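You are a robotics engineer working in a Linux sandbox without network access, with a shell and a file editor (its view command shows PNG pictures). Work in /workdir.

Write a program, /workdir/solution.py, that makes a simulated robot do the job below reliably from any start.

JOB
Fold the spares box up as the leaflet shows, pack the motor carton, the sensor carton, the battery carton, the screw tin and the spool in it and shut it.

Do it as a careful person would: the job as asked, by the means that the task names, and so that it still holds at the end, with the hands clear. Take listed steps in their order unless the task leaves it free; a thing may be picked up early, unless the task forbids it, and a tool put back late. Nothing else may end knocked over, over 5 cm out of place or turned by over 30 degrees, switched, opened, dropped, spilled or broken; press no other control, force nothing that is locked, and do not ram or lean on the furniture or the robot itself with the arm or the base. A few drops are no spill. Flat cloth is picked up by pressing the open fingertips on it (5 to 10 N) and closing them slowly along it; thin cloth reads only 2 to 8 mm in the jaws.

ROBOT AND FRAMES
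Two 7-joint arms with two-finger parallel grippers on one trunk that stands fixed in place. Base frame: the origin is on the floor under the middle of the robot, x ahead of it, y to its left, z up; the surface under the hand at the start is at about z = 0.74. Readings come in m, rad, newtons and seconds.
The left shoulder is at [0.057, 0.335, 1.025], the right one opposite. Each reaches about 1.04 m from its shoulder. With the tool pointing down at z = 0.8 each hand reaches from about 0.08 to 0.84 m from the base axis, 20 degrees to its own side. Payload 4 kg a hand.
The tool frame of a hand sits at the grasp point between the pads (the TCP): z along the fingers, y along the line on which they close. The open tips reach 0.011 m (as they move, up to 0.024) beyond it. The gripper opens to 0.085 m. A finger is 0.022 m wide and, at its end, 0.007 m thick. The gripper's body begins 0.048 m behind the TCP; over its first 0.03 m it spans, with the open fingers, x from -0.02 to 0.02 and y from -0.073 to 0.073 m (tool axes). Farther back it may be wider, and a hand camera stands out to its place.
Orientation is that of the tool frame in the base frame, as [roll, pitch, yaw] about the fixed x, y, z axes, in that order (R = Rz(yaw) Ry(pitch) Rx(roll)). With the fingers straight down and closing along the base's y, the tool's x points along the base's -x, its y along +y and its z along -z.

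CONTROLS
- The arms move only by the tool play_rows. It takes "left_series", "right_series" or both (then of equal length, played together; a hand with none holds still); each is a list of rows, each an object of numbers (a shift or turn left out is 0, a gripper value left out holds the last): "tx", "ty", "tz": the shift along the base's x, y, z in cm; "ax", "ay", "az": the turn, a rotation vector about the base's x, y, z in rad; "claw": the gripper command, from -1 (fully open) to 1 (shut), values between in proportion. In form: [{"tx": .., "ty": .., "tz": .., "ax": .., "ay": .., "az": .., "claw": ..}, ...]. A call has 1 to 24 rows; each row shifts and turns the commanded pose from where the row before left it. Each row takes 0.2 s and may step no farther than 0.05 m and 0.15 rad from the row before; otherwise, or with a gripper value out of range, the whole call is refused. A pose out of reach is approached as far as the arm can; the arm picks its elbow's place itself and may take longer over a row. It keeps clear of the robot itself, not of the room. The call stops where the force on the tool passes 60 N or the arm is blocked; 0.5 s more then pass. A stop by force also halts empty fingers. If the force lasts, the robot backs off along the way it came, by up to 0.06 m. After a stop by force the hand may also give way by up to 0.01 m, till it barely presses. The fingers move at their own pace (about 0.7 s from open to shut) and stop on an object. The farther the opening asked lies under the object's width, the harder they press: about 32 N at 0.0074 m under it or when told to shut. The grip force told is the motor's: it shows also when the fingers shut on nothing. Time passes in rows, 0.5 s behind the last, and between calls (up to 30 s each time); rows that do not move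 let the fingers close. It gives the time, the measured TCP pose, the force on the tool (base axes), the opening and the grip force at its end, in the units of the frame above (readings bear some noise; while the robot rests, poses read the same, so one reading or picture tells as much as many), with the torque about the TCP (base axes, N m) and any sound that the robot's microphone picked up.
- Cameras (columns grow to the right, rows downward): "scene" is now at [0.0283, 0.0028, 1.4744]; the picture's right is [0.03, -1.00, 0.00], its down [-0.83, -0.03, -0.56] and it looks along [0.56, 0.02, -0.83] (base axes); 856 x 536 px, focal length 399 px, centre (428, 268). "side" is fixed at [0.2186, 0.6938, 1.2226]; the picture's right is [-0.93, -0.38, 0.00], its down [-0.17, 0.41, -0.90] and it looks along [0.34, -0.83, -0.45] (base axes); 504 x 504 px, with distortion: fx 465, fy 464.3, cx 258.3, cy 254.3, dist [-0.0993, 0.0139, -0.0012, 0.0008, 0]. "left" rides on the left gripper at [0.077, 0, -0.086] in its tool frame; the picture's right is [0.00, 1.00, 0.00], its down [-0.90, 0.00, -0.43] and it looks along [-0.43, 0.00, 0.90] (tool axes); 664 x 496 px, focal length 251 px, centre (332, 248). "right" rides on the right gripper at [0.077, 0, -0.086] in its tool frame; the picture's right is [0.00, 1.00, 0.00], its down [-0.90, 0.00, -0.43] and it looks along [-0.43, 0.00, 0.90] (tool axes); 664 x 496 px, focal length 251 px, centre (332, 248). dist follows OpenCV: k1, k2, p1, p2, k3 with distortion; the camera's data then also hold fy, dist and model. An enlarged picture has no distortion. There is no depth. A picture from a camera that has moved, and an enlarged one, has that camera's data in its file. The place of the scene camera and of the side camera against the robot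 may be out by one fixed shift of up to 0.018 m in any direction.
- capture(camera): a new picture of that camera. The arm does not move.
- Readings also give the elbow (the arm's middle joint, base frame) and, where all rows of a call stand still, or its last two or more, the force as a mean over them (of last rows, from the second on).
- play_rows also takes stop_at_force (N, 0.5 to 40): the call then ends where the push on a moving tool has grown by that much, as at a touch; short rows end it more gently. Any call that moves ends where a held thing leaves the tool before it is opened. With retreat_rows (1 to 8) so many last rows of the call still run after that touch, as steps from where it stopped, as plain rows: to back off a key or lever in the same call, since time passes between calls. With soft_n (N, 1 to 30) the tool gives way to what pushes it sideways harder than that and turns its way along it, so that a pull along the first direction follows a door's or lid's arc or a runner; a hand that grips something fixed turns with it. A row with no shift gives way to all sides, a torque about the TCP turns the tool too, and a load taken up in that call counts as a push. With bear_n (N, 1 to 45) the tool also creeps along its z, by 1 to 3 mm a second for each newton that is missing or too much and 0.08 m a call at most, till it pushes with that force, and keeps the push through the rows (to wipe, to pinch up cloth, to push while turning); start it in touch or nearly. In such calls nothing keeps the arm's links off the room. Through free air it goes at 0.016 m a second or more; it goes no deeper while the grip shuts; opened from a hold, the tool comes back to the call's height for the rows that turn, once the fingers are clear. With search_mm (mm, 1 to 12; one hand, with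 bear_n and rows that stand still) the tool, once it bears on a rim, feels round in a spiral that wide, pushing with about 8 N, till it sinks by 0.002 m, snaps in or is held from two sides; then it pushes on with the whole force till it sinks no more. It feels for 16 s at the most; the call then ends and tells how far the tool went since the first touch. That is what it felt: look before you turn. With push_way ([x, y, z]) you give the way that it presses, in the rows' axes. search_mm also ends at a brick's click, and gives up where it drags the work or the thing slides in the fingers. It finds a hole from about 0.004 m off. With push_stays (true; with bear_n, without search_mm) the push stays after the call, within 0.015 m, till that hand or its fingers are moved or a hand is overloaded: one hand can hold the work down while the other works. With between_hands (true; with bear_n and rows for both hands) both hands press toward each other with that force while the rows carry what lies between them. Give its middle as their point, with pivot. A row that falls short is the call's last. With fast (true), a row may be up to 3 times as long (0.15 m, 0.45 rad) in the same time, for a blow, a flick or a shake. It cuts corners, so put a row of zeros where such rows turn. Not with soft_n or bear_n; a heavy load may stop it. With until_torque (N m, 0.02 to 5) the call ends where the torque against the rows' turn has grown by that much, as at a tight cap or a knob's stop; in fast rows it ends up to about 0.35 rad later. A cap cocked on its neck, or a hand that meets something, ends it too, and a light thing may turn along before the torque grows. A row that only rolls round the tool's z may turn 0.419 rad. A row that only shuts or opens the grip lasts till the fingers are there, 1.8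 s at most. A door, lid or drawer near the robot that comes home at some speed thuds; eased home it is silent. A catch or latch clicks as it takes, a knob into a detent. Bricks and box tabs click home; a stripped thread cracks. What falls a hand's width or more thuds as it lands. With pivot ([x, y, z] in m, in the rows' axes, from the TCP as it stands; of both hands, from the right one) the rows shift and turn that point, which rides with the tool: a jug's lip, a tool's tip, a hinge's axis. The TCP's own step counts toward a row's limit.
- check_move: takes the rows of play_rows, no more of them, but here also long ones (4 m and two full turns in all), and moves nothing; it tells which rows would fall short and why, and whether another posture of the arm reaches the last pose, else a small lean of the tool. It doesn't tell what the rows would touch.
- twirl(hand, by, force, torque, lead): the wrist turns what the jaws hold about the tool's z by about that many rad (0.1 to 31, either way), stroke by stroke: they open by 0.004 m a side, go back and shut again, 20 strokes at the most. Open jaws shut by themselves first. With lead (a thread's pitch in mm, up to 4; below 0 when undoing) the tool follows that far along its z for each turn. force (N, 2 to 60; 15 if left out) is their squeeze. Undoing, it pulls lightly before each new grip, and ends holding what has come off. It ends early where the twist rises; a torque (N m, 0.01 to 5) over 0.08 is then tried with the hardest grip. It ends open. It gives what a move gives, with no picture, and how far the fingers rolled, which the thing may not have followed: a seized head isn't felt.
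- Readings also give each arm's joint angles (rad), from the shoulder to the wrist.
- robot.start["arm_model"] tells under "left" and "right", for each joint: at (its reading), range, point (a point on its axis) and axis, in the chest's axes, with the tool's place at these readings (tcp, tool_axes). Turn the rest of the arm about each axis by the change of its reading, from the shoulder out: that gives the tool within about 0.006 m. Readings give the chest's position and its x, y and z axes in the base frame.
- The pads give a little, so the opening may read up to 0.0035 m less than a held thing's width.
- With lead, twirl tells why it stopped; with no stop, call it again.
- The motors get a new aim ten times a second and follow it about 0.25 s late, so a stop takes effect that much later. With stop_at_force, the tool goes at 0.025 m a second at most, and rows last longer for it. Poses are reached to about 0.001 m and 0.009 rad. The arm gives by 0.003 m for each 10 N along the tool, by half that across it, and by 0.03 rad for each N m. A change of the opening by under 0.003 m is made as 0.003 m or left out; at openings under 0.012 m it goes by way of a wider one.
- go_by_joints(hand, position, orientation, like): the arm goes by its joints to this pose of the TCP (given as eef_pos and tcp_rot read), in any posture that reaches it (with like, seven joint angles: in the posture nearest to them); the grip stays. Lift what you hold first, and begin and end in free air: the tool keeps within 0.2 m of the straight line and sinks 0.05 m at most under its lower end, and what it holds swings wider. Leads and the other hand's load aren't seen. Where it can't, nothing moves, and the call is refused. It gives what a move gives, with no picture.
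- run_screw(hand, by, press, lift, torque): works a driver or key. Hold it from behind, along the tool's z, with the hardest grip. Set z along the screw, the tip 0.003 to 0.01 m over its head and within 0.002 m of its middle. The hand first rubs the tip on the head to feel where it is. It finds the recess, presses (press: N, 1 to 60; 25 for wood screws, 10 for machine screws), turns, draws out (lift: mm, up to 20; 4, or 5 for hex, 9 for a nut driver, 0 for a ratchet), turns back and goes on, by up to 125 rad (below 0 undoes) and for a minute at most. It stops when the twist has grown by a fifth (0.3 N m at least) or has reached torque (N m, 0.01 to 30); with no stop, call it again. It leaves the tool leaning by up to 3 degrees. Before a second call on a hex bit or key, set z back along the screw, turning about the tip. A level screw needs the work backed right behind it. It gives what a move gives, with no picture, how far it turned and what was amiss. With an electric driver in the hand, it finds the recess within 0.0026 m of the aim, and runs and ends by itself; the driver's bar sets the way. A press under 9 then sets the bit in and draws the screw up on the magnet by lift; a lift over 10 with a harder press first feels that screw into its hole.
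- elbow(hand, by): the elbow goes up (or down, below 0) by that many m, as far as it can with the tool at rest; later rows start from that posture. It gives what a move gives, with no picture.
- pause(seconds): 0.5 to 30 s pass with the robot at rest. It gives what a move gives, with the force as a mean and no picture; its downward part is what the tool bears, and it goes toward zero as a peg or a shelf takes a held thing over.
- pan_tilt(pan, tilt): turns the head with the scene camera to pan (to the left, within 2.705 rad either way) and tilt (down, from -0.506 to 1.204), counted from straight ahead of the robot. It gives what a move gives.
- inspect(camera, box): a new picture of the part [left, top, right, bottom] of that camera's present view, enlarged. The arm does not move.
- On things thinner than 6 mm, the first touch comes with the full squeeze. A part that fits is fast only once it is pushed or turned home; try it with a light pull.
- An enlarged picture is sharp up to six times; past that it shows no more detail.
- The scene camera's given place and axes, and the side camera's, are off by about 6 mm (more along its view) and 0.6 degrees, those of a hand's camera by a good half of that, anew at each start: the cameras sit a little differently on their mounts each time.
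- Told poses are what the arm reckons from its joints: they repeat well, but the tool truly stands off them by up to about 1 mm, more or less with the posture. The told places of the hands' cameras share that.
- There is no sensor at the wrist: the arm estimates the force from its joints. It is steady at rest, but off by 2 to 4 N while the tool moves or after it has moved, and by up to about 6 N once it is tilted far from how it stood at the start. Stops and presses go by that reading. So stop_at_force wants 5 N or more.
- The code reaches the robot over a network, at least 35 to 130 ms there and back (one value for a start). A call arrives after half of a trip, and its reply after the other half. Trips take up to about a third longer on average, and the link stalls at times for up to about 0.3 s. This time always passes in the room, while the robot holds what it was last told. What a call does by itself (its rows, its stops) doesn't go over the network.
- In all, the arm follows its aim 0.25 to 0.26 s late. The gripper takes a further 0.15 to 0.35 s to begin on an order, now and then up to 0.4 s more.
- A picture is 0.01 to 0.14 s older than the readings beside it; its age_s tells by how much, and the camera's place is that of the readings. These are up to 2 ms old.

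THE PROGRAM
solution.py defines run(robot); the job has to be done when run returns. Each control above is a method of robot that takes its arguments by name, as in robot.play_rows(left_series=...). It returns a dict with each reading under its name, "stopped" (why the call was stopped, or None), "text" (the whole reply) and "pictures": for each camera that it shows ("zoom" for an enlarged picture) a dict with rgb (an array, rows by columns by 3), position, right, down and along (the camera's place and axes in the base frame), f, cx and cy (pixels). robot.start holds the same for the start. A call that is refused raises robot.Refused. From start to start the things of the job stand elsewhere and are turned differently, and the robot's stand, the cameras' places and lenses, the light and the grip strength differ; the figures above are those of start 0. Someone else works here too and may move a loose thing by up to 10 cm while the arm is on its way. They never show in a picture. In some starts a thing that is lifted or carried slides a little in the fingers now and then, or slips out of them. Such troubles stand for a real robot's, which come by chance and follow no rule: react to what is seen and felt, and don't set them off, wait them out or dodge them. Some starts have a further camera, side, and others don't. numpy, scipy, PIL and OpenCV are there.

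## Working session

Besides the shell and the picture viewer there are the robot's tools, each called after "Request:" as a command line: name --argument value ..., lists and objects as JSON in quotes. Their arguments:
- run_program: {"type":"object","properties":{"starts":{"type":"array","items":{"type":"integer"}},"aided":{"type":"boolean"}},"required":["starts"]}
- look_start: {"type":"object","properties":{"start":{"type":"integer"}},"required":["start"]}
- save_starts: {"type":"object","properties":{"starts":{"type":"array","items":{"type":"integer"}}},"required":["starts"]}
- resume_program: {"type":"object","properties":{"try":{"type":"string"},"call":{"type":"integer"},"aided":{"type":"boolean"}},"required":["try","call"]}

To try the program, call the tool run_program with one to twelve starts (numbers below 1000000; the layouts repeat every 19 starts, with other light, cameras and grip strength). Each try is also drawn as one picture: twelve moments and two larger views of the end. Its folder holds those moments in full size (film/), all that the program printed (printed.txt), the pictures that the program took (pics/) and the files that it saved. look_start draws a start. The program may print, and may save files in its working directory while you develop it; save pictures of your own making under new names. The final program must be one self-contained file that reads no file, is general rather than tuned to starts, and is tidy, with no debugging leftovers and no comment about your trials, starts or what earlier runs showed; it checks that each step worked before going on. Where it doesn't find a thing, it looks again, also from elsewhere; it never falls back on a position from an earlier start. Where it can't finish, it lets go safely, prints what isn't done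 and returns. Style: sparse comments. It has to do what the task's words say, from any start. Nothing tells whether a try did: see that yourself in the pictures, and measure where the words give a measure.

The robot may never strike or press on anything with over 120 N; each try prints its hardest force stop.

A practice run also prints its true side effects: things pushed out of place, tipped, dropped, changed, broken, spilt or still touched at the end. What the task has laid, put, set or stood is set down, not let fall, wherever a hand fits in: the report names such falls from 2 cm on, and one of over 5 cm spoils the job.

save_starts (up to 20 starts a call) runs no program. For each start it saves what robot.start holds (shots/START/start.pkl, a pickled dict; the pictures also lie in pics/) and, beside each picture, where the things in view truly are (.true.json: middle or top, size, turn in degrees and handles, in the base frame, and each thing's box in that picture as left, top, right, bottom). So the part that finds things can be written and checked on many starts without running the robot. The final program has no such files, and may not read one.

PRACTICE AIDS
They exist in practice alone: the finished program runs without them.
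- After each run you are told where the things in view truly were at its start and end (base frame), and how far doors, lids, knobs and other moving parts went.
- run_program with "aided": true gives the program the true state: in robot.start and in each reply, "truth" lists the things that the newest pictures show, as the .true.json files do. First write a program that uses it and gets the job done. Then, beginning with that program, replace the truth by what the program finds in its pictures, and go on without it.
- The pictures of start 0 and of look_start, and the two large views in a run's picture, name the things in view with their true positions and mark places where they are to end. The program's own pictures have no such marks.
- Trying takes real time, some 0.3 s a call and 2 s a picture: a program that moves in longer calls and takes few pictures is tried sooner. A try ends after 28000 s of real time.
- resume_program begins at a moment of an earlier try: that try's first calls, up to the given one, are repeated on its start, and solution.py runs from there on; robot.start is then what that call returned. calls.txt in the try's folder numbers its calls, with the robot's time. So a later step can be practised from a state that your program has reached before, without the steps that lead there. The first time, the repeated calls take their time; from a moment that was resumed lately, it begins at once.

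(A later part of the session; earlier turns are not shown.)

```bash
cd /workdir; cat > ov.py <<'EOF'
import json,pickle,numpy as np
from PIL import Image, ImageDraw
ims=[]
for s in range(19):
    st=pickle.load(open(f'shots/{s}/start.pkl','rb'))
    T={}
    for c in st['pictures']:
        for t in json.load(open(f'shots/{s}/pics/000_{c}.true.json'))['things']: T[t['name']]=t
    b=T['spares box']
    print(s,list(st['pictures']),b['centre'],b['size'],b['yaw'],T['spares box inside']['size'], np.round(st['left_eef_pos'],2),np.round(st['right_eef_pos'],2), st['chest position'], st['head pan, tilt'])
    print('    ',[(n[:5],t['centre'],t['size'],t['yaw']) for n,t in T.items() if not n.startswith('spares')])
    im=Image.fromarray(st['pictures']['scene']['rgb']); ImageDraw.Draw(im).text((10,10),str(s),fill='red',font_size=40)
    ims.append(im)
for k in range(0,19,6):
    W=Image.new('RGB',(856*2,536*3))
    for i,im in enumerate(ims[k:k+6]): W.paste(im,((i%2)*856,(i//2)*536))
    W.save(f'pics/ov{k}.png')
EOF
python3 ov.py
```

```text
0 ['scene', 'right', 'left', 'side'] [0.458, 0.016, 0.741] [0.183, 0.153, 0.003] 162.0 [0.156, 0.116] [0.51 0.28 1.01] [ 0.43 -0.16  1.07] [0.0, 0.0, 1.0249] [0.033, 0.977]
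     [('motor', [0.679, 0.111, 0.75], [0.062, 0.028, 0.02], -84.0), ('senso', [0.651, 0.209, 0.749], [0.052, 0.03, 0.018], -56.0), ('batte', [0.687, -0.002, 0.748], [0.056, 0.034, 0.017], -51.0), ('screw', [0.704, -0.091, 0.748], [0.038, 0.038, 0.017], 114.0), ('spool', [0.623, -0.149, 0.749], [0.042, 0.042, 0.018], 150.0)]
1 ['scene', 'right', 'left', 'side'] [0.382, -0.108, 0.741] [0.183, 0.153, 0.003] -1.0 [0.156, 0.116] [0.52 0.16 1.01] [ 0.49 -0.24  0.99] [-0.0001, -0.0, 1.0248] [-0.38, 1.045]
     [('motor', [0.587, 0.038, 0.75], [0.062, 0.028, 0.02], 0.0), ('senso', [0.613, 0.122, 0.749], [0.052, 0.03, 0.018], -84.0), ('batte', [0.629, -0.086, 0.748], [0.056, 0.034, 0.017], -96.0), ('screw', [0.678, 0.04, 0.748], [0.038, 0.038, 0.017], 67.0), ('spool', [0.582, -0.202, 0.749], [0.042, 0.042, 0.018], -131.0), ('conta', [0.525, -0.408, 0.79], [0.03, 0.03, 0.1], -90.0), ('glue ', [0.465, -0.408, 0.777], [0.024, 0.024, 0.074], -90.0), ('alcoh', [0.403, -0.408, 0.786], [0.034, 0.034, 0.092], -90.0)]
2 ['scene', 'right', 'left', 'side'] [0.499, -0.05, 0.741] [0.183, 0.153, 0.003] 156.0 [0.156, 0.116] [0.49 0.23 1.  ] [ 0.49 -0.24  1.03] [0.0001, 0.0, 1.0249] [0.113, 0.948]
     [('motor', [0.72, 0.259, 0.75], [0.062, 0.028, 0.02], -94.0), ('senso', [0.73, 0.048, 0.749], [0.052, 0.03, 0.018], -54.0), ('batte', [0.678, -0.126, 0.748], [0.056, 0.034, 0.017], 63.0), ('screw', [0.734, -0.035, 0.748], [0.038, 0.038, 0.017], 5.0), ('spool', [0.775, -0.115, 0.749], [0.042, 0.042, 0.018], 84.0), ('alcoh', [0.503, -0.408, 0.786], [0.034, 0.034, 0.092], -90.0), ('flux ', [0.442, -0.408, 0.772], [0.022, 0.022, 0.064], -90.0)]
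3 ['scene', 'right', 'left', 'side'] [0.549, 0.092, 0.741] [0.183, 0.153, 0.003] -168.0 [0.156, 0.116] [0.5  0.22 1.06] [ 0.51 -0.18  0.98] [0.0, 0.0002, 1.0247] [0.01, 0.894]
     [('motor', [0.756, 0.037, 0.75], [0.062, 0.028, 0.02], 105.0), ('senso', [0.778, 0.203, 0.749], [0.052, 0.03, 0.018], 153.0), ('batte', [0.803, 0.264, 0.748], [0.056, 0.034, 0.017], -177.0), ('screw', [0.769, -0.209, 0.748], [0.038, 0.038, 0.017], 179.0), ('spool', [0.803, -0.042, 0.749], [0.042, 0.042, 0.018], 91.0), ('alcoh', [0.553, -0.308, 0.786], [0.034, 0.034, 0.092], -90.0), ('flux ', [0.492, -0.308, 0.772], [0.022, 0.022, 0.064], -90.0), ('lens ', [0.435, -0.308, 0.781], [0.026, 0.026, 0.082], -90.0), ('glue ', [0.615, -0.308, 0.777], [0.024, 0.024, 0.074], -90.0), ('conta', [0.675, -0.308, 0.79], [0.03, 0.03, 0.1], -90.0)]
4 ['scene', 'right', 'left', 'side'] [0.456, 0.058, 0.741] [0.183, 0.153, 0.003] 157.0 [0.156, 0.116] [0.51 0.2  1.05] [ 0.51 -0.2   1.01] [0.0001, -0.0, 1.0247] [0.028, 0.99]
     [('motor', [0.654, 0.188, 0.75], [0.062, 0.028, 0.02], -143.0), ('senso', [0.571, 0.232, 0.749], [0.052, 0.03, 0.018], -31.0), ('batte', [0.647, 0.064, 0.748], [0.056, 0.034, 0.017], 14.0), ('screw', [0.593, -0.129, 0.748], [0.038, 0.038, 0.017], 22.0), ('spool', [0.565, -0.299, 0.749], [0.042, 0.042, 0.018], 84.0), ('conta', [0.525, -0.408, 0.79], [0.03, 0.03, 0.1], -90.0), ('glue ', [0.465, -0.408, 0.777], [0.024, 0.024, 0.074], -90.0)]
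5 ['scene', 'right', 'left', 'side'] [0.385, 0.132, 0.741] [0.183, 0.153, 0.003] -171.0 [0.156, 0.116] [0.49 0.24 1.  ] [ 0.43 -0.16  1.06] [0.0, 0.0001, 1.0247] [0.532, 1.138]
     [('motor', [0.58, 0.267, 0.75], [0.062, 0.028, 0.02], 94.0), ('senso', [0.632, 0.085, 0.749], [0.052, 0.03, 0.018], 19.0), ('batte', [0.603, -0.121, 0.748], [0.056, 0.034, 0.017], -153.0), ('screw', [0.608, -0.055, 0.748], [0.038, 0.038, 0.017], -101.0), ('spool', [0.622, 0.011, 0.749], [0.042, 0.042, 0.018], 171.0), ('alcoh', [0.403, -0.308, 0.786], [0.034, 0.034, 0.092], -90.0), ('glue ', [0.465, -0.308, 0.777], [0.024, 0.024, 0.074], -90.0)]
6 ['scene', 'right', 'left', 'side'] [0.462, 0.166, 0.741] [0.183, 0.153, 0.003] 155.0 [0.156, 0.116] [0.52 0.35 0.98] [ 0.44 -0.15  1.05] [0.0002, -0.0, 1.0249] [0.091, 0.965]
     [('motor', [0.696, 0.207, 0.75], [0.062, 0.028, 0.02], -146.0), ('senso', [0.651, 0.087, 0.749], [0.052, 0.03, 0.018], 83.0), ('batte', [0.651, 0.005, 0.748], [0.056, 0.034, 0.017], 98.0), ('screw', [0.709, 0.028, 0.748], [0.038, 0.038, 0.017], -99.0), ('spool', [0.639, -0.131, 0.749], [0.042, 0.042, 0.018], 13.0), ('alcoh', [0.453, -0.258, 0.786], [0.034, 0.034, 0.092], -90.0), ('flux ', [0.392, -0.258, 0.772], [0.022, 0.022, 0.064], -90.0), ('glue ', [0.515, -0.258, 0.777], [0.024, 0.024, 0.074], -90.0), ('lens ', [0.335, -0.258, 0.781], [0.026, 0.026, 0.082], -90.0)]
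7 ['scene', 'right', 'left', 'side'] [0.45, 0.058, 0.741] [0.183, 0.153, 0.003] -6.0 [0.156, 0.116] [0.43 0.17 1.08] [ 0.5  -0.22  1.05] [-0.0, 0.0001, 1.0249] [0.035, 0.955]
     [('motor', [0.677, 0.179, 0.75], [0.062, 0.028, 0.02], -5.0), ('senso', [0.756, 0.062, 0.749], [0.052, 0.03, 0.018], -44.0), ('batte', [0.755, 0.192, 0.748], [0.056, 0.034, 0.017], -159.0), ('screw', [0.678, -0.095, 0.748], [0.038, 0.038, 0.017], 50.0), ('spool', [0.602, -0.22, 0.749], [0.042, 0.042, 0.018], -152.0), ('alcoh', [0.503, -0.408, 0.786], [0.034, 0.034, 0.092], -90.0), ('glue ', [0.565, -0.408, 0.777], [0.024, 0.024, 0.074], -90.0), ('flux ', [0.442, -0.408, 0.772], [0.022, 0.022, 0.064], -90.0), ('conta', [0.625, -0.408, 0.79], [0.03, 0.03, 0.1], -90.0)]
8 ['scene', 'right', 'left', 'side'] [0.449, -0.02, 0.741] [0.183, 0.153, 0.003] -175.0 [0.156, 0.116] [0.5  0.21 1.04] [ 0.51 -0.19  1.  ] [0.0, -0.0002, 1.0248] [-0.026, 0.962]
     [('motor', [0.63, 0.137, 0.75], [0.062, 0.028, 0.02], 104.0), ('senso', [0.701, 0.12, 0.749], [0.052, 0.03, 0.018], 98.0), ('batte', [0.721, 0.0, 0.748], [0.056, 0.034, 0.017], -137.0), ('screw', [0.724, -0.151, 0.748], [0.038, 0.038, 0.017], 96.0), ('spool', [0.65, -0.246, 0.749], [0.042, 0.042, 0.018], -31.0), ('conta', [0.575, -0.408, 0.79], [0.03, 0.03, 0.1], -90.0), ('glue ', [0.515, -0.408, 0.777], [0.024, 0.024, 0.074], -90.0)]
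9 ['scene', 'right', 'left', 'side'] [0.44, -0.064, 0.741] [0.183, 0.153, 0.003] -163.0 [0.156, 0.116] [0.53 0.14 0.99] [ 0.48 -0.25  1.  ] [0.0001, 0.0001, 1.0247] [-0.384, 1.042]
     [('motor', [0.709, 0.141, 0.75], [0.062, 0.028, 0.02], 155.0), ('senso', [0.661, -0.013, 0.749], [0.052, 0.03, 0.018], -153.0), ('batte', [0.591, 0.09, 0.748], [0.056, 0.034, 0.017], 91.0), ('screw', [0.691, -0.127, 0.748], [0.038, 0.038, 0.017], -35.0), ('spool', [0.672, -0.346, 0.749], [0.042, 0.042, 0.018], 116.0)]
10 ['scene', 'right', 'left', 'side'] [0.506, 0.062, 0.741] [0.183, 0.153, 0.003] 152.0 [0.156, 0.116] [0.46 0.29 1.06] [ 0.52 -0.17  1.01] [-0.0001, 0.0, 1.0248] [-0.007, 0.937]
     [('motor', [0.758, 0.181, 0.75], [0.062, 0.028, 0.02], -111.0), ('senso', [0.671, 0.228, 0.749], [0.052, 0.03, 0.018], 1.0), ('batte', [0.744, 0.071, 0.748], [0.056, 0.034, 0.017], -54.0), ('screw', [0.664, -0.082, 0.748], [0.038, 0.038, 0.017], 34.0), ('spool', [0.738, -0.157, 0.749], [0.042, 0.042, 0.018], -86.0), ('alcoh', [0.503, -0.358, 0.786], [0.034, 0.034, 0.092], -90.0), ('glue ', [0.565, -0.358, 0.777], [0.024, 0.024, 0.074], -90.0), ('conta', [0.625, -0.358, 0.79], [0.03, 0.03, 0.1], -90.0), ('flux ', [0.442, -0.358, 0.772], [0.022, 0.022, 0.064], -90.0)]
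11 ['scene', 'right', 'left', 'side'] [0.446, -0.009, 0.741] [0.183, 0.153, 0.003] 172.0 [0.156, 0.116] [0.47 0.27 1.06] [ 0.56 -0.29  0.98] [-0.0001, 0.0001, 1.0247] [-0.017, 0.995]
     [('motor', [0.658, 0.243, 0.75], [0.062, 0.028, 0.02], -3.0), ('senso', [0.623, 0.163, 0.749], [0.052, 0.03, 0.018], -125.0), ('batte', [0.655, 0.059, 0.748], [0.056, 0.034, 0.017], -53.0), ('screw', [0.656, -0.207, 0.748], [0.038, 0.038, 0.017], -53.0), ('spool', [0.638, -0.111, 0.749], [0.042, 0.042, 0.018], -71.0), ('conta', [0.575, -0.358, 0.79], [0.03, 0.03, 0.1], -90.0), ('glue ', [0.515, -0.358, 0.777], [0.024, 0.024, 0.074], -90.0), ('alcoh', [0.453, -0.358, 0.786], [0.034, 0.034, 0.092], -90.0), ('flux ', [0.392, -0.358, 0.772], [0.022, 0.022, 0.064], -90.0), ('lens ', [0.335, -0.358, 0.781], [0.026, 0.026, 0.082], -90.0)]
12 ['scene', 'right', 'left', 'side'] [0.431, -0.111, 0.741] [0.183, 0.153, 0.003] -169.0 [0.156, 0.116] [0.52 0.16 1.01] [ 0.47 -0.27  1.04] [0.0001, 0.0001, 1.0248] [-0.042, 0.993]
     [('motor', [0.636, 0.09, 0.75], [0.062, 0.028, 0.02], 80.0), ('senso', [0.502, 0.135, 0.749], [0.052, 0.03, 0.018], -91.0), ('batte', [0.673, -0.168, 0.748], [0.056, 0.034, 0.017], -94.0), ('screw', [0.626, -0.261, 0.748], [0.038, 0.038, 0.017], -158.0), ('spool', [0.636, -0.082, 0.749], [0.042, 0.042, 0.018], 170.0), ('conta', [0.525, -0.458, 0.79], [0.03, 0.03, 0.1], -90.0)]
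13 ['scene', 'right', 'left', 'side'] [0.404, -0.073, 0.741] [0.183, 0.153, 0.003] -157.0 [0.156, 0.116] [0.44 0.14 1.06] [ 0.48 -0.25  1.  ] [0.0, -0.0, 1.0246] [0.009, 1.037]
     [('motor', [0.694, 0.018, 0.75], [0.062, 0.028, 0.02], -76.0), ('senso', [0.618, 0.074, 0.749], [0.052, 0.03, 0.018], -79.0), ('batte', [0.6, -0.004, 0.748], [0.056, 0.034, 0.017], -96.0), ('screw', [0.681, -0.063, 0.748], [0.038, 0.038, 0.017], 169.0), ('spool', [0.692, -0.207, 0.749], [0.042, 0.042, 0.018], 87.0), ('conta', [0.525, -0.458, 0.79], [0.03, 0.03, 0.1], -90.0), ('glue ', [0.465, -0.458, 0.777], [0.024, 0.024, 0.074], -90.0)]
14 ['scene', 'right', 'left', 'side'] [0.399, 0.109, 0.741] [0.183, 0.153, 0.003] 9.0 [0.156, 0.116] [0.47 0.42 1.08] [ 0.45 -0.11  1.07] [-0.0, -0.0, 1.0249] [0.133, 1.005]
     [('motor', [0.583, 0.183, 0.75], [0.062, 0.028, 0.02], -57.0), ('senso', [0.559, 0.276, 0.749], [0.052, 0.03, 0.018], -115.0), ('batte', [0.599, 0.045, 0.748], [0.056, 0.034, 0.017], 126.0), ('screw', [0.666, 0.215, 0.748], [0.038, 0.038, 0.017], 113.0), ('spool', [0.619, -0.041, 0.749], [0.042, 0.042, 0.018], 130.0), ('alcoh', [0.403, -0.258, 0.786], [0.034, 0.034, 0.092], -90.0), ('conta', [0.525, -0.258, 0.79], [0.03, 0.03, 0.1], -90.0), ('glue ', [0.465, -0.258, 0.777], [0.024, 0.024, 0.074], -90.0), ('flux ', [0.342, -0.258, 0.772], [0.022, 0.022, 0.064], -90.0)]
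15 ['scene', 'right', 'left', 'side'] [0.414, 0.097, 0.741] [0.183, 0.153, 0.003] 158.0 [0.156, 0.116] [0.5  0.21 1.02] [ 0.49 -0.23  1.05] [-0.0, -0.0, 1.0249] [0.052, 0.988]
     [('motor', [0.72, 0.207, 0.75], [0.062, 0.028, 0.02], -4.0), ('senso', [0.681, 0.091, 0.749], [0.052, 0.03, 0.018], -45.0), ('batte', [0.574, -0.029, 0.748], [0.056, 0.034, 0.017], -111.0), ('screw', [0.588, -0.141, 0.748], [0.038, 0.038, 0.017], -18.0), ('spool', [0.69, -0.157, 0.749], [0.042, 0.042, 0.018], -24.0), ('alcoh', [0.453, -0.358, 0.786], [0.034, 0.034, 0.092], -90.0), ('conta', [0.575, -0.358, 0.79], [0.03, 0.03, 0.1], -90.0), ('glue ', [0.515, -0.358, 0.777], [0.024, 0.024, 0.074], -90.0)]
16 ['scene', 'right', 'left', 'side'] [0.372, -0.038, 0.741] [0.183, 0.153, 0.003] -168.0 [0.156, 0.116] [0.52 0.16 1.04] [ 0.51 -0.19  1.04] [-0.0001, -0.0, 1.025] [-0.04, 1.03]
     [('motor', [0.607, 0.109, 0.75], [0.062, 0.028, 0.02], 59.0), ('senso', [0.537, 0.199, 0.749], [0.052, 0.03, 0.018], -84.0), ('batte', [0.602, 0.015, 0.748], [0.056, 0.034, 0.017], -16.0), ('screw', [0.656, -0.287, 0.748], [0.038, 0.038, 0.017], 70.0), ('spool', [0.611, -0.13, 0.749], [0.042, 0.042, 0.018], 148.0), ('conta', [0.525, -0.408, 0.79], [0.03, 0.03, 0.1], -90.0), ('glue ', [0.465, -0.408, 0.777], [0.024, 0.024, 0.074], -90.0)]
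17 ['scene', 'right', 'left', 'side'] [0.434, 0.066, 0.741] [0.183, 0.153, 0.003] 12.0 [0.156, 0.116] [0.48 0.25 1.03] [ 0.5  -0.22  1.06] [0.0001, 0.0, 1.0248] [-0.014, 0.988]
     [('motor', [0.732, 0.218, 0.75], [0.062, 0.028, 0.02], 19.0), ('senso', [0.721, 0.001, 0.749], [0.052, 0.03, 0.018], -81.0), ('batte', [0.612, -0.096, 0.748], [0.056, 0.034, 0.017], -11.0), ('screw', [0.645, 0.076, 0.748], [0.038, 0.038, 0.017], -140.0), ('spool', [0.622, -0.183, 0.749], [0.042, 0.042, 0.018], 86.0), ('alcoh', [0.453, -0.358, 0.786], [0.034, 0.034, 0.092], -90.0), ('conta', [0.575, -0.358, 0.79], [0.03, 0.03, 0.1], -90.0), ('glue ', [0.515, -0.358, 0.777], [0.024, 0.024, 0.074], -90.0)]
18 ['scene', 'right', 'left', 'side'] [0.45, 0.047, 0.741] [0.183, 0.153, 0.003] 162.0 [0.156, 0.116] [0.56 0.28 0.98] [ 0.51 -0.2   1.01] [0.0001, -0.0001, 1.0248] [0.216, 0.874]
     [('motor', [0.642, 0.218, 0.75], [0.062, 0.028, 0.02], -108.0), ('senso', [0.671, 0.13, 0.749], [0.052, 0.03, 0.018], 74.0), ('batte', [0.641, -0.077, 0.748], [0.056, 0.034, 0.017], -85.0), ('screw', [0.645, 0.026, 0.748], [0.038, 0.038, 0.017], 77.0), ('spool', [0.56, -0.218, 0.749], [0.042, 0.042, 0.018], -102.0), ('conta', [0.525, -0.358, 0.79], [0.03, 0.03, 0.1], -90.0), ('glue ', [0.465, -0.358, 0.777], [0.024, 0.024, 0.074], -90.0), ('alcoh', [0.403, -0.358, 0.786], [0.034, 0.034, 0.092], -90.0)]
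```

View /workdir/pics/ov0.png

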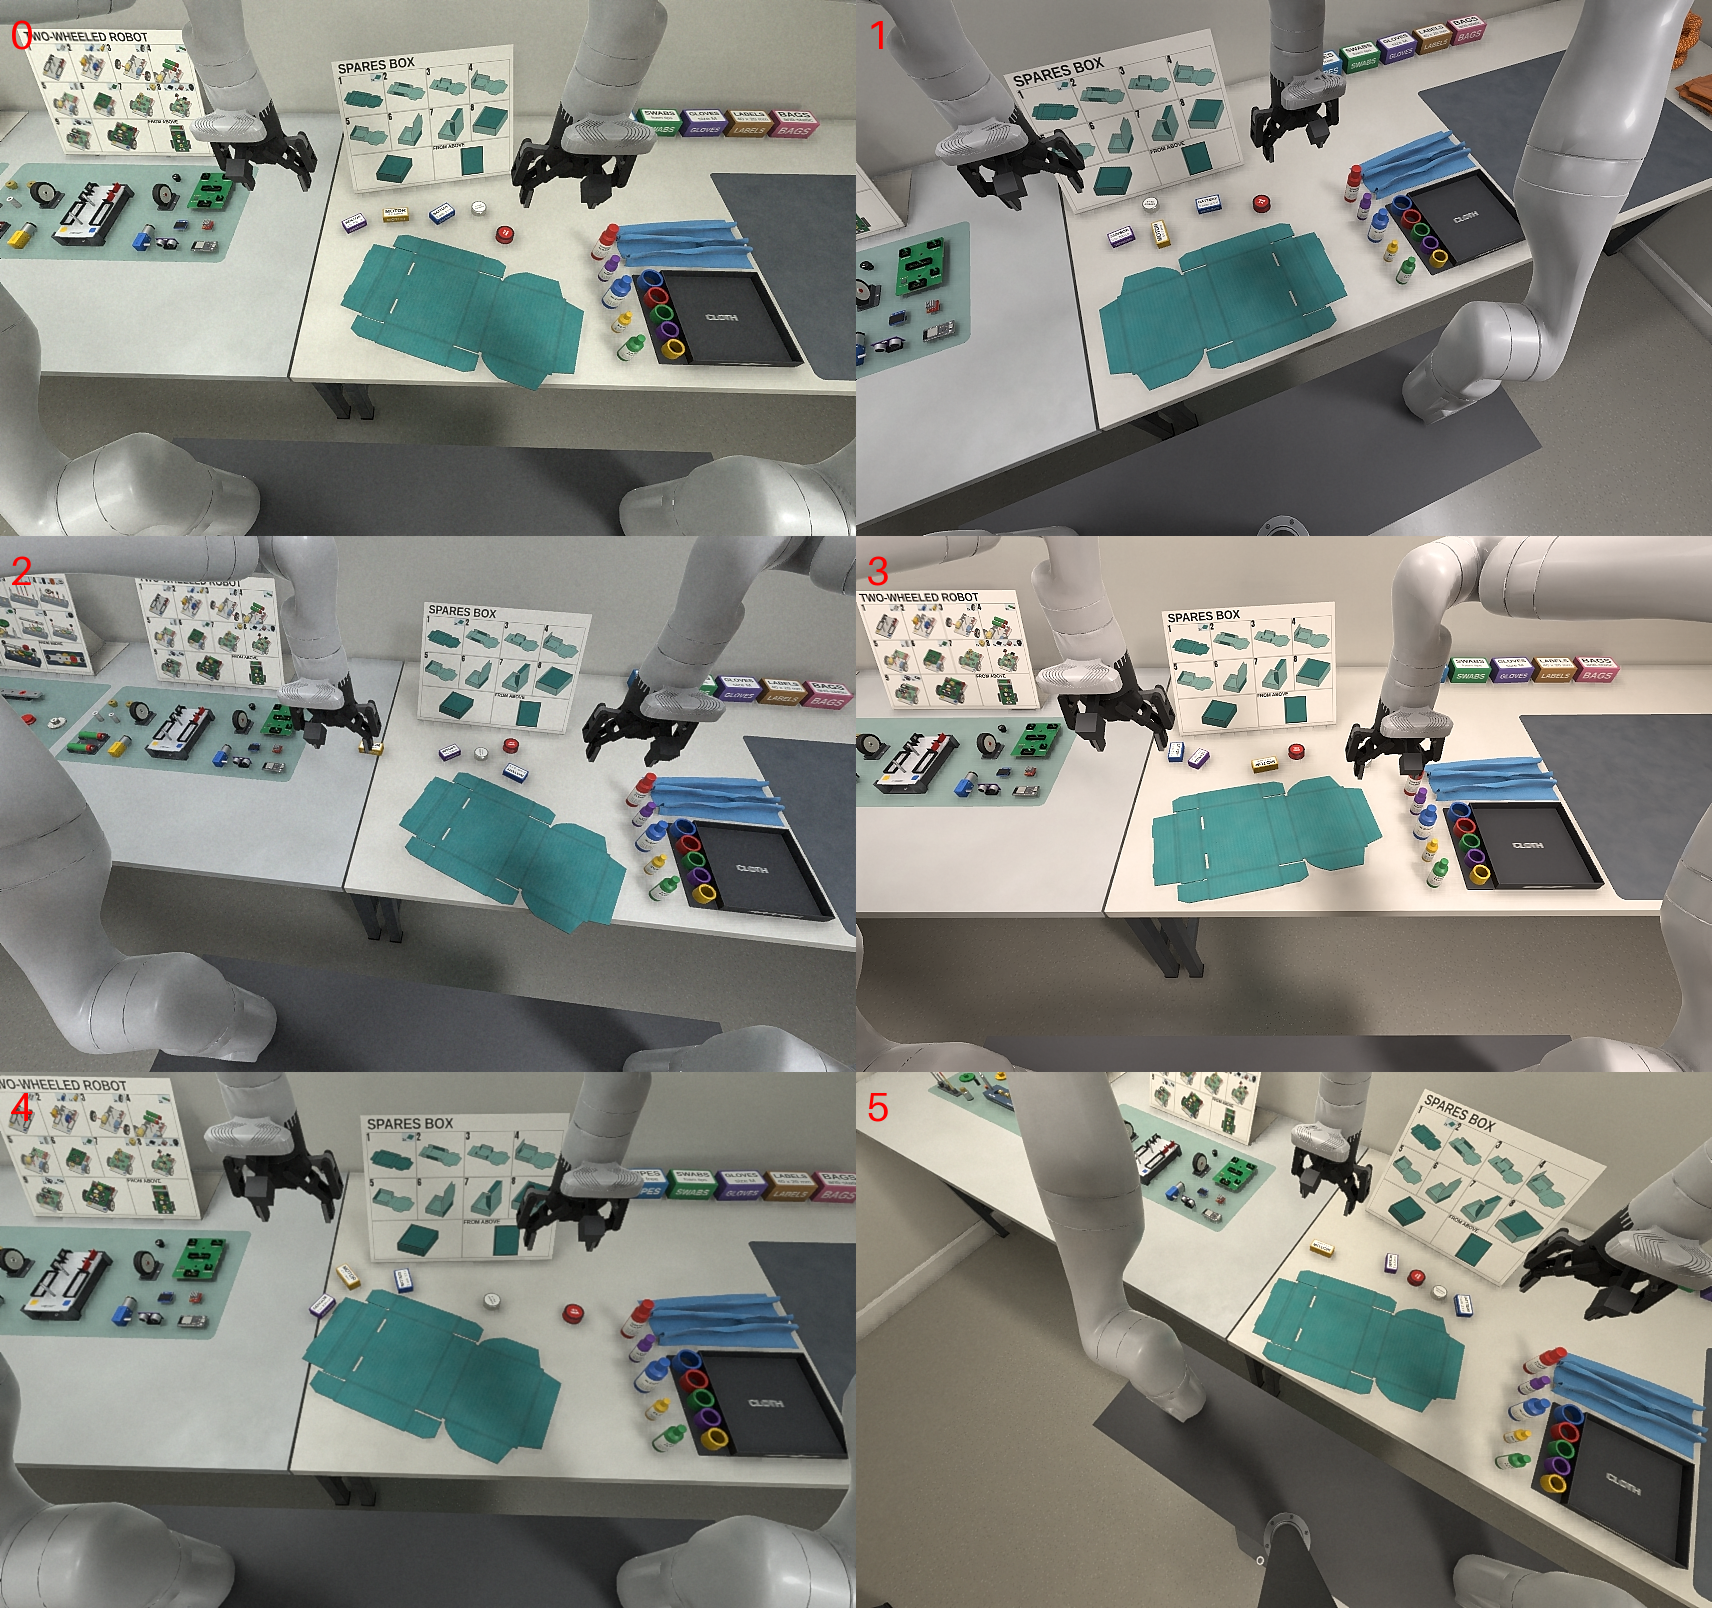

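View /workdir/pics/ov6.png

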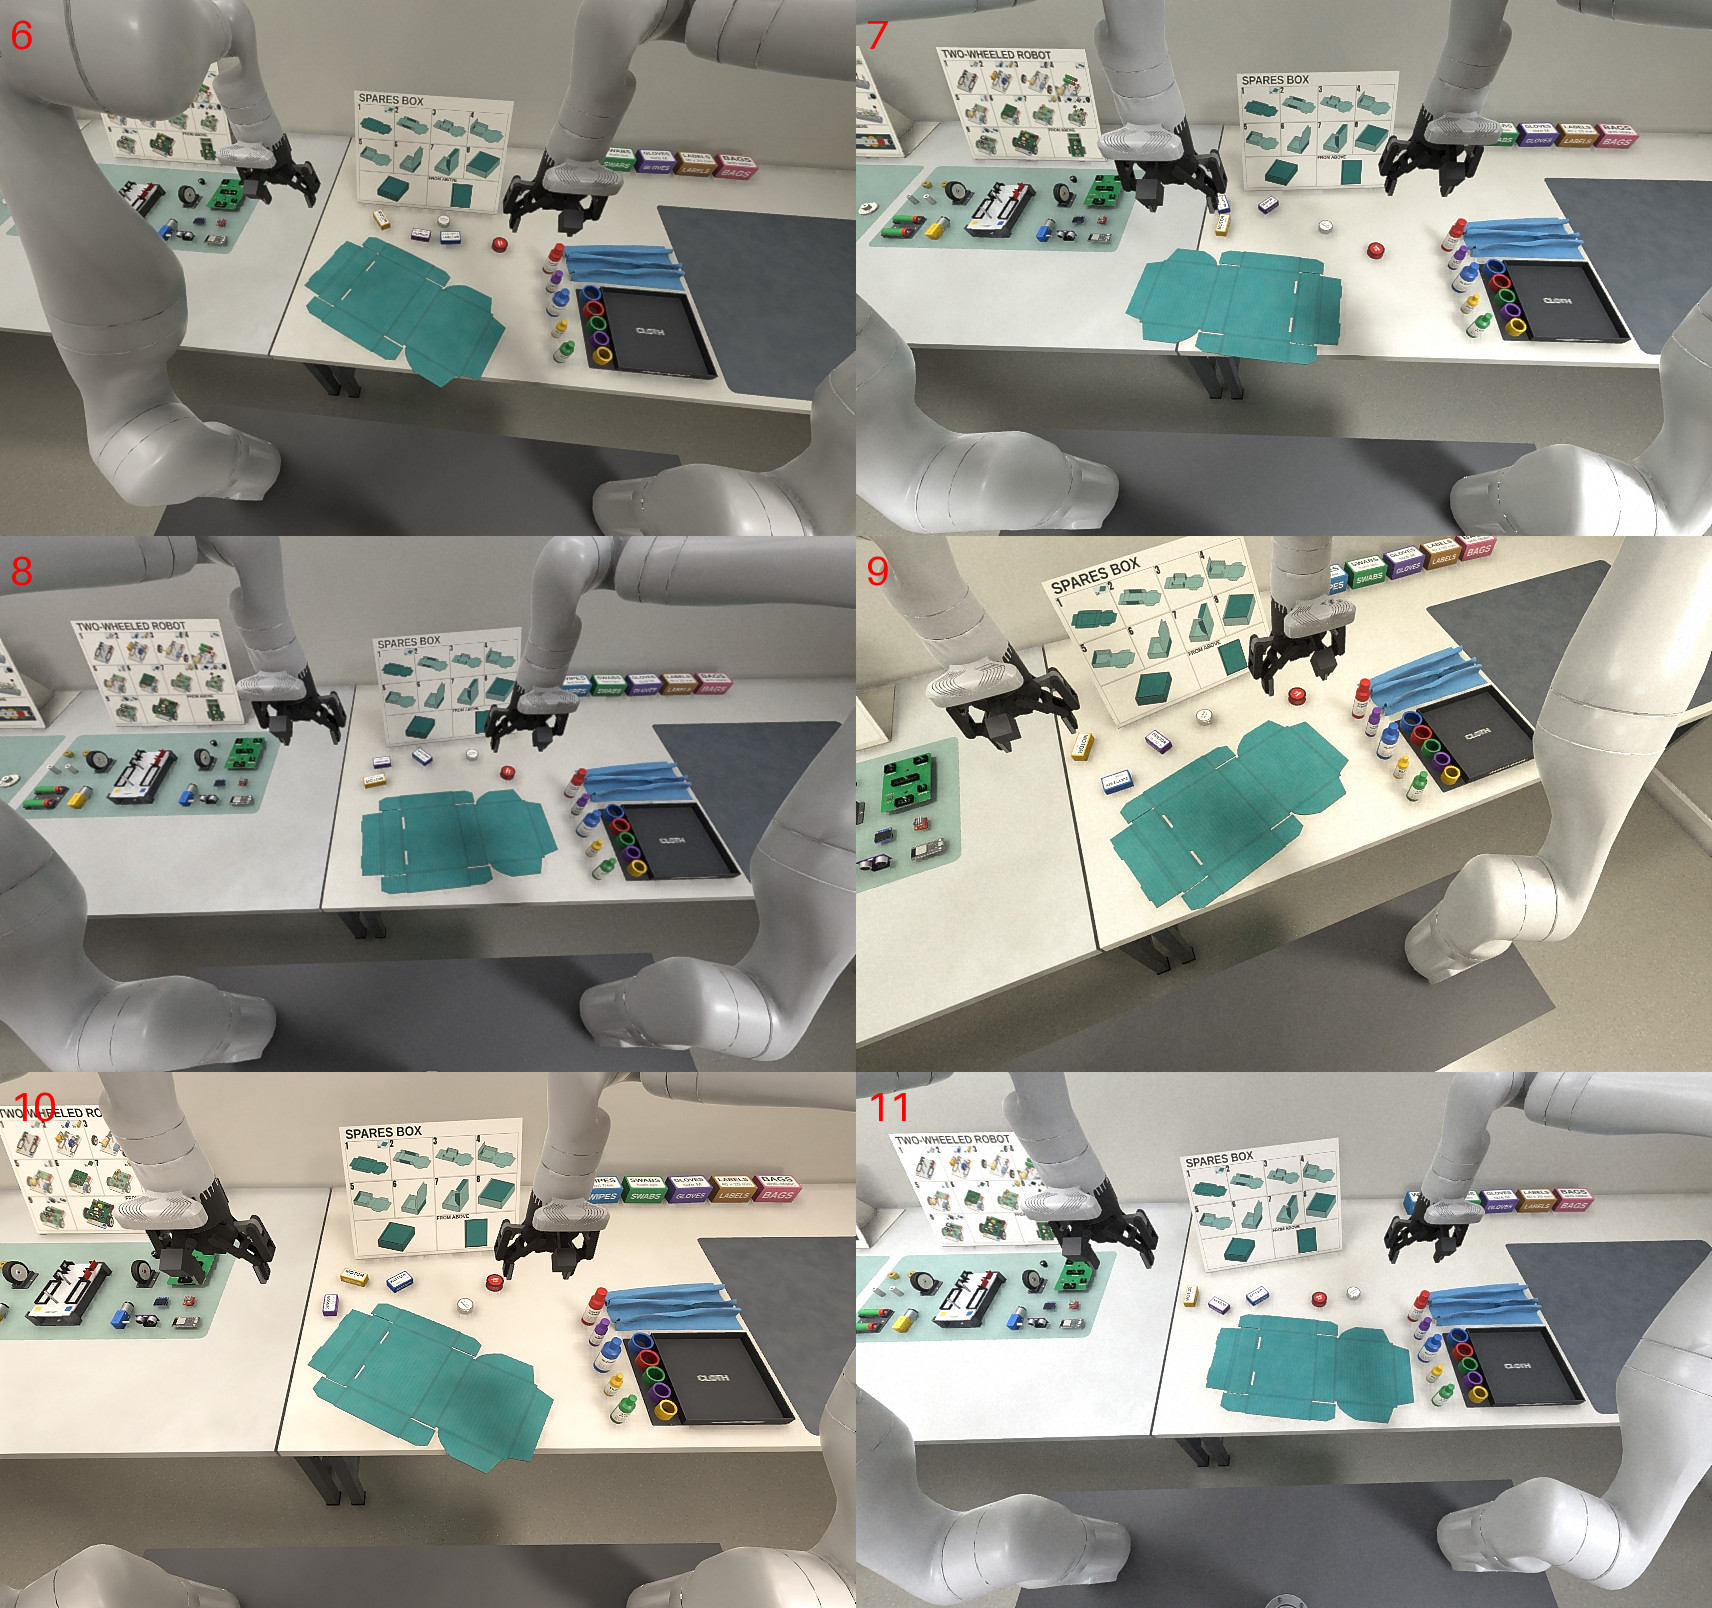

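View /workdir/pics/ov12.png

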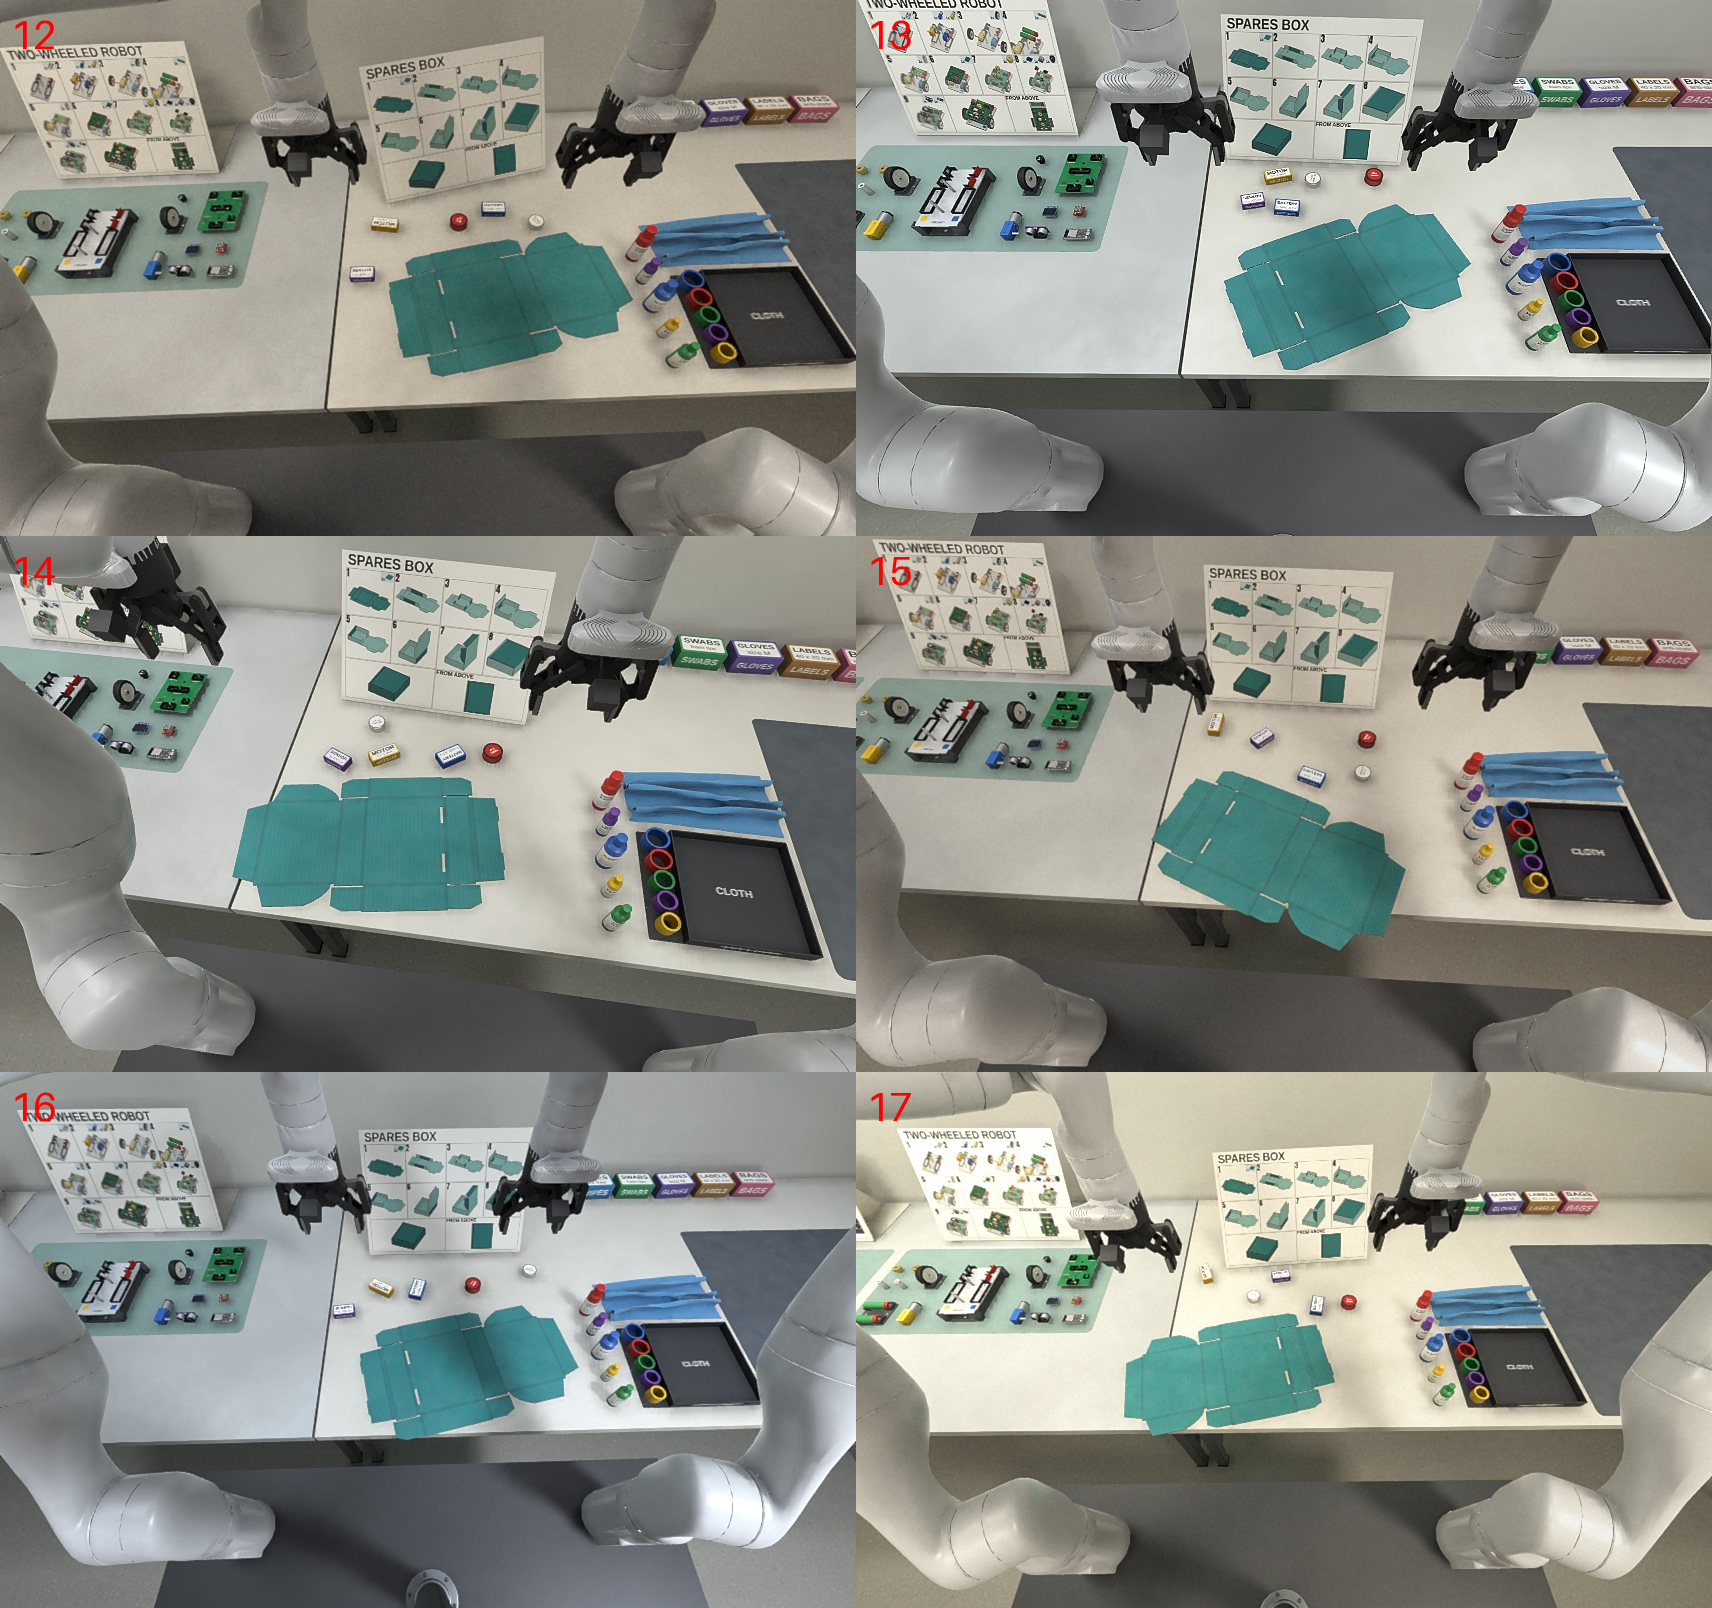

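```bash
cd /workdir; cat > geo.py <<'EOF'
import json,pickle,numpy as np, collections
D=collections.defaultdict(list)
for s in range(19):
    st=pickle.load(open(f'shots/{s}/start.pkl','rb'))
    T={}
    for c in st['pictures']:
        for t in json.load(open(f'shots/{s}/pics/000_{c}.true.json'))['things']: T[t['name']]=t
    b=T['spares box']; a=np.radians(b['yaw']); c=np.array(b['centre'])
    R=np.array([[np.cos(a),-np.sin(a),0],[np.sin(a),np.cos(a),0],[0,0,1]])
    for n,t in T.items():
        if 'pivot' in t:
            D[n].append(np.r_[R.T@(np.array(t['centre'])-c),R.T@(np.array(t['pivot'])-c),R.T@t['axis']/1000,R.T@(np.array(t.get('handles',[c])[0])-c)])
        if n=='spares box inside': D[n].append(R.T@(np.array(t['top'])-c))
np.set_printoptions(suppress=True,precision=1,linewidth=200)
for n,v in D.items(): print(n,len(v),np.mean(v,0)*1000)
EOF
python3 geo.py
python3 - <<'EOF'
import json,numpy as np,cv2
def rect(png,js,c,yaw,z=0.743,sc=3000,ext=(-.16,.16,-.2,.34)):
    im=cv2.imread(png);J=json.load(open(js))
    a=np.radians(yaw);ex=np.array([np.cos(a),np.sin(a),0]);ey=np.array([-np.sin(a),np.cos(a),0])
    v=np.arange(ext[2],ext[3],1/sc);u=np.arange(ext[0],ext[1],1/sc)
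    V,U=np.meshgrid(v,u)
    P=np.array([c[0],c[1],z])+U[...,None]*ex+V[...,None]*ey-np.array(J['position'])
    d=P@np.array(J['along'])
    mx=J['cx']+J['f']*(P@np.array(J['right']))/d;my=J['cy']+J['f']*(P@np.array(J['down']))/d
    o=cv2.remap(im,mx.astype('f4'),my.astype('f4'),cv2.INTER_CUBIC)
    return o
o=rect('/workdir/runs/002_start0/pics/006_zoom.png','/workdir/runs/002_start0/pics/006_zoom.json',[.458,.016],162)
cv2.imwrite('/workdir/pics/rect0.png',o)
EOF
```

```text
spares box inside 19 [-0.   1.7  2. ]
spares box inner wall 13 [  -0.  -155.     0.     0.  -131.3    0.    -1.     0.     0.     0.1 -170.8    0. ]
spares box wall top 11 [   0.1 -128.     0.     0.  -124.6    0.    -1.    -0.     0.     0.     0.     0. ]
spares box front wall 8 [   0.  -100.7    0.    -0.1  -76.7    0.    -1.     0.     0.     0.     0.     0. ]
spares box right front ear 5 [ 115.5 -102.2    0.   116.1  -72.7    0.    -1.     0.     0.   111.3 -124.7    0. ]
spares box lid 13 [ -0.1 196.4   0.   -0.2 124.8   0.    1.    0.    0.    0.    0.    0. ]
spares box left lid wing 11 [-105.4  199.2    0.   -87.1  196.5    0.    -0.     1.     0.  -119.3  210.4    0. ]
spares box back wall 10 [  0.1 100.9   0.    0.   76.7   0.    1.   -0.    0.    0.    0.    0. ]
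spares box lid flap 13 [ -0.1 287.4   0.   -0.1 267.7   0.    1.   -0.    0.   -0.1 299.7   0. ]
spares box left back ear 12 [-115.5  100.3    0.  -116.1   73.2    0.     1.     0.     0.  -105.9  120.8    0. ]
spares box right lid wing 8 [105.4 199.    0.   87.1 196.2   0.   -0.   -1.    0.  119.3 210.    0. ]
spares box right side 2 [115.6  -0.1   0.   91.4  -0.3   0.   -0.   -1.    0.    0.    0.    0. ]
spares box right back ear 4 [115.1 100.1   0.  116.   73.2   0.    1.    0.    0.  111.  120.5   0. ]
spares box left front ear 7 [-115.6 -102.5    0.  -116.3  -73.3    0.    -1.     0.     0.  -105.7 -125.3    0. ]
spares box left side 3 [-115.9   -0.2    0.   -91.3    0.3    0.    -0.     1.     0.     0.     0.     0. ]
```

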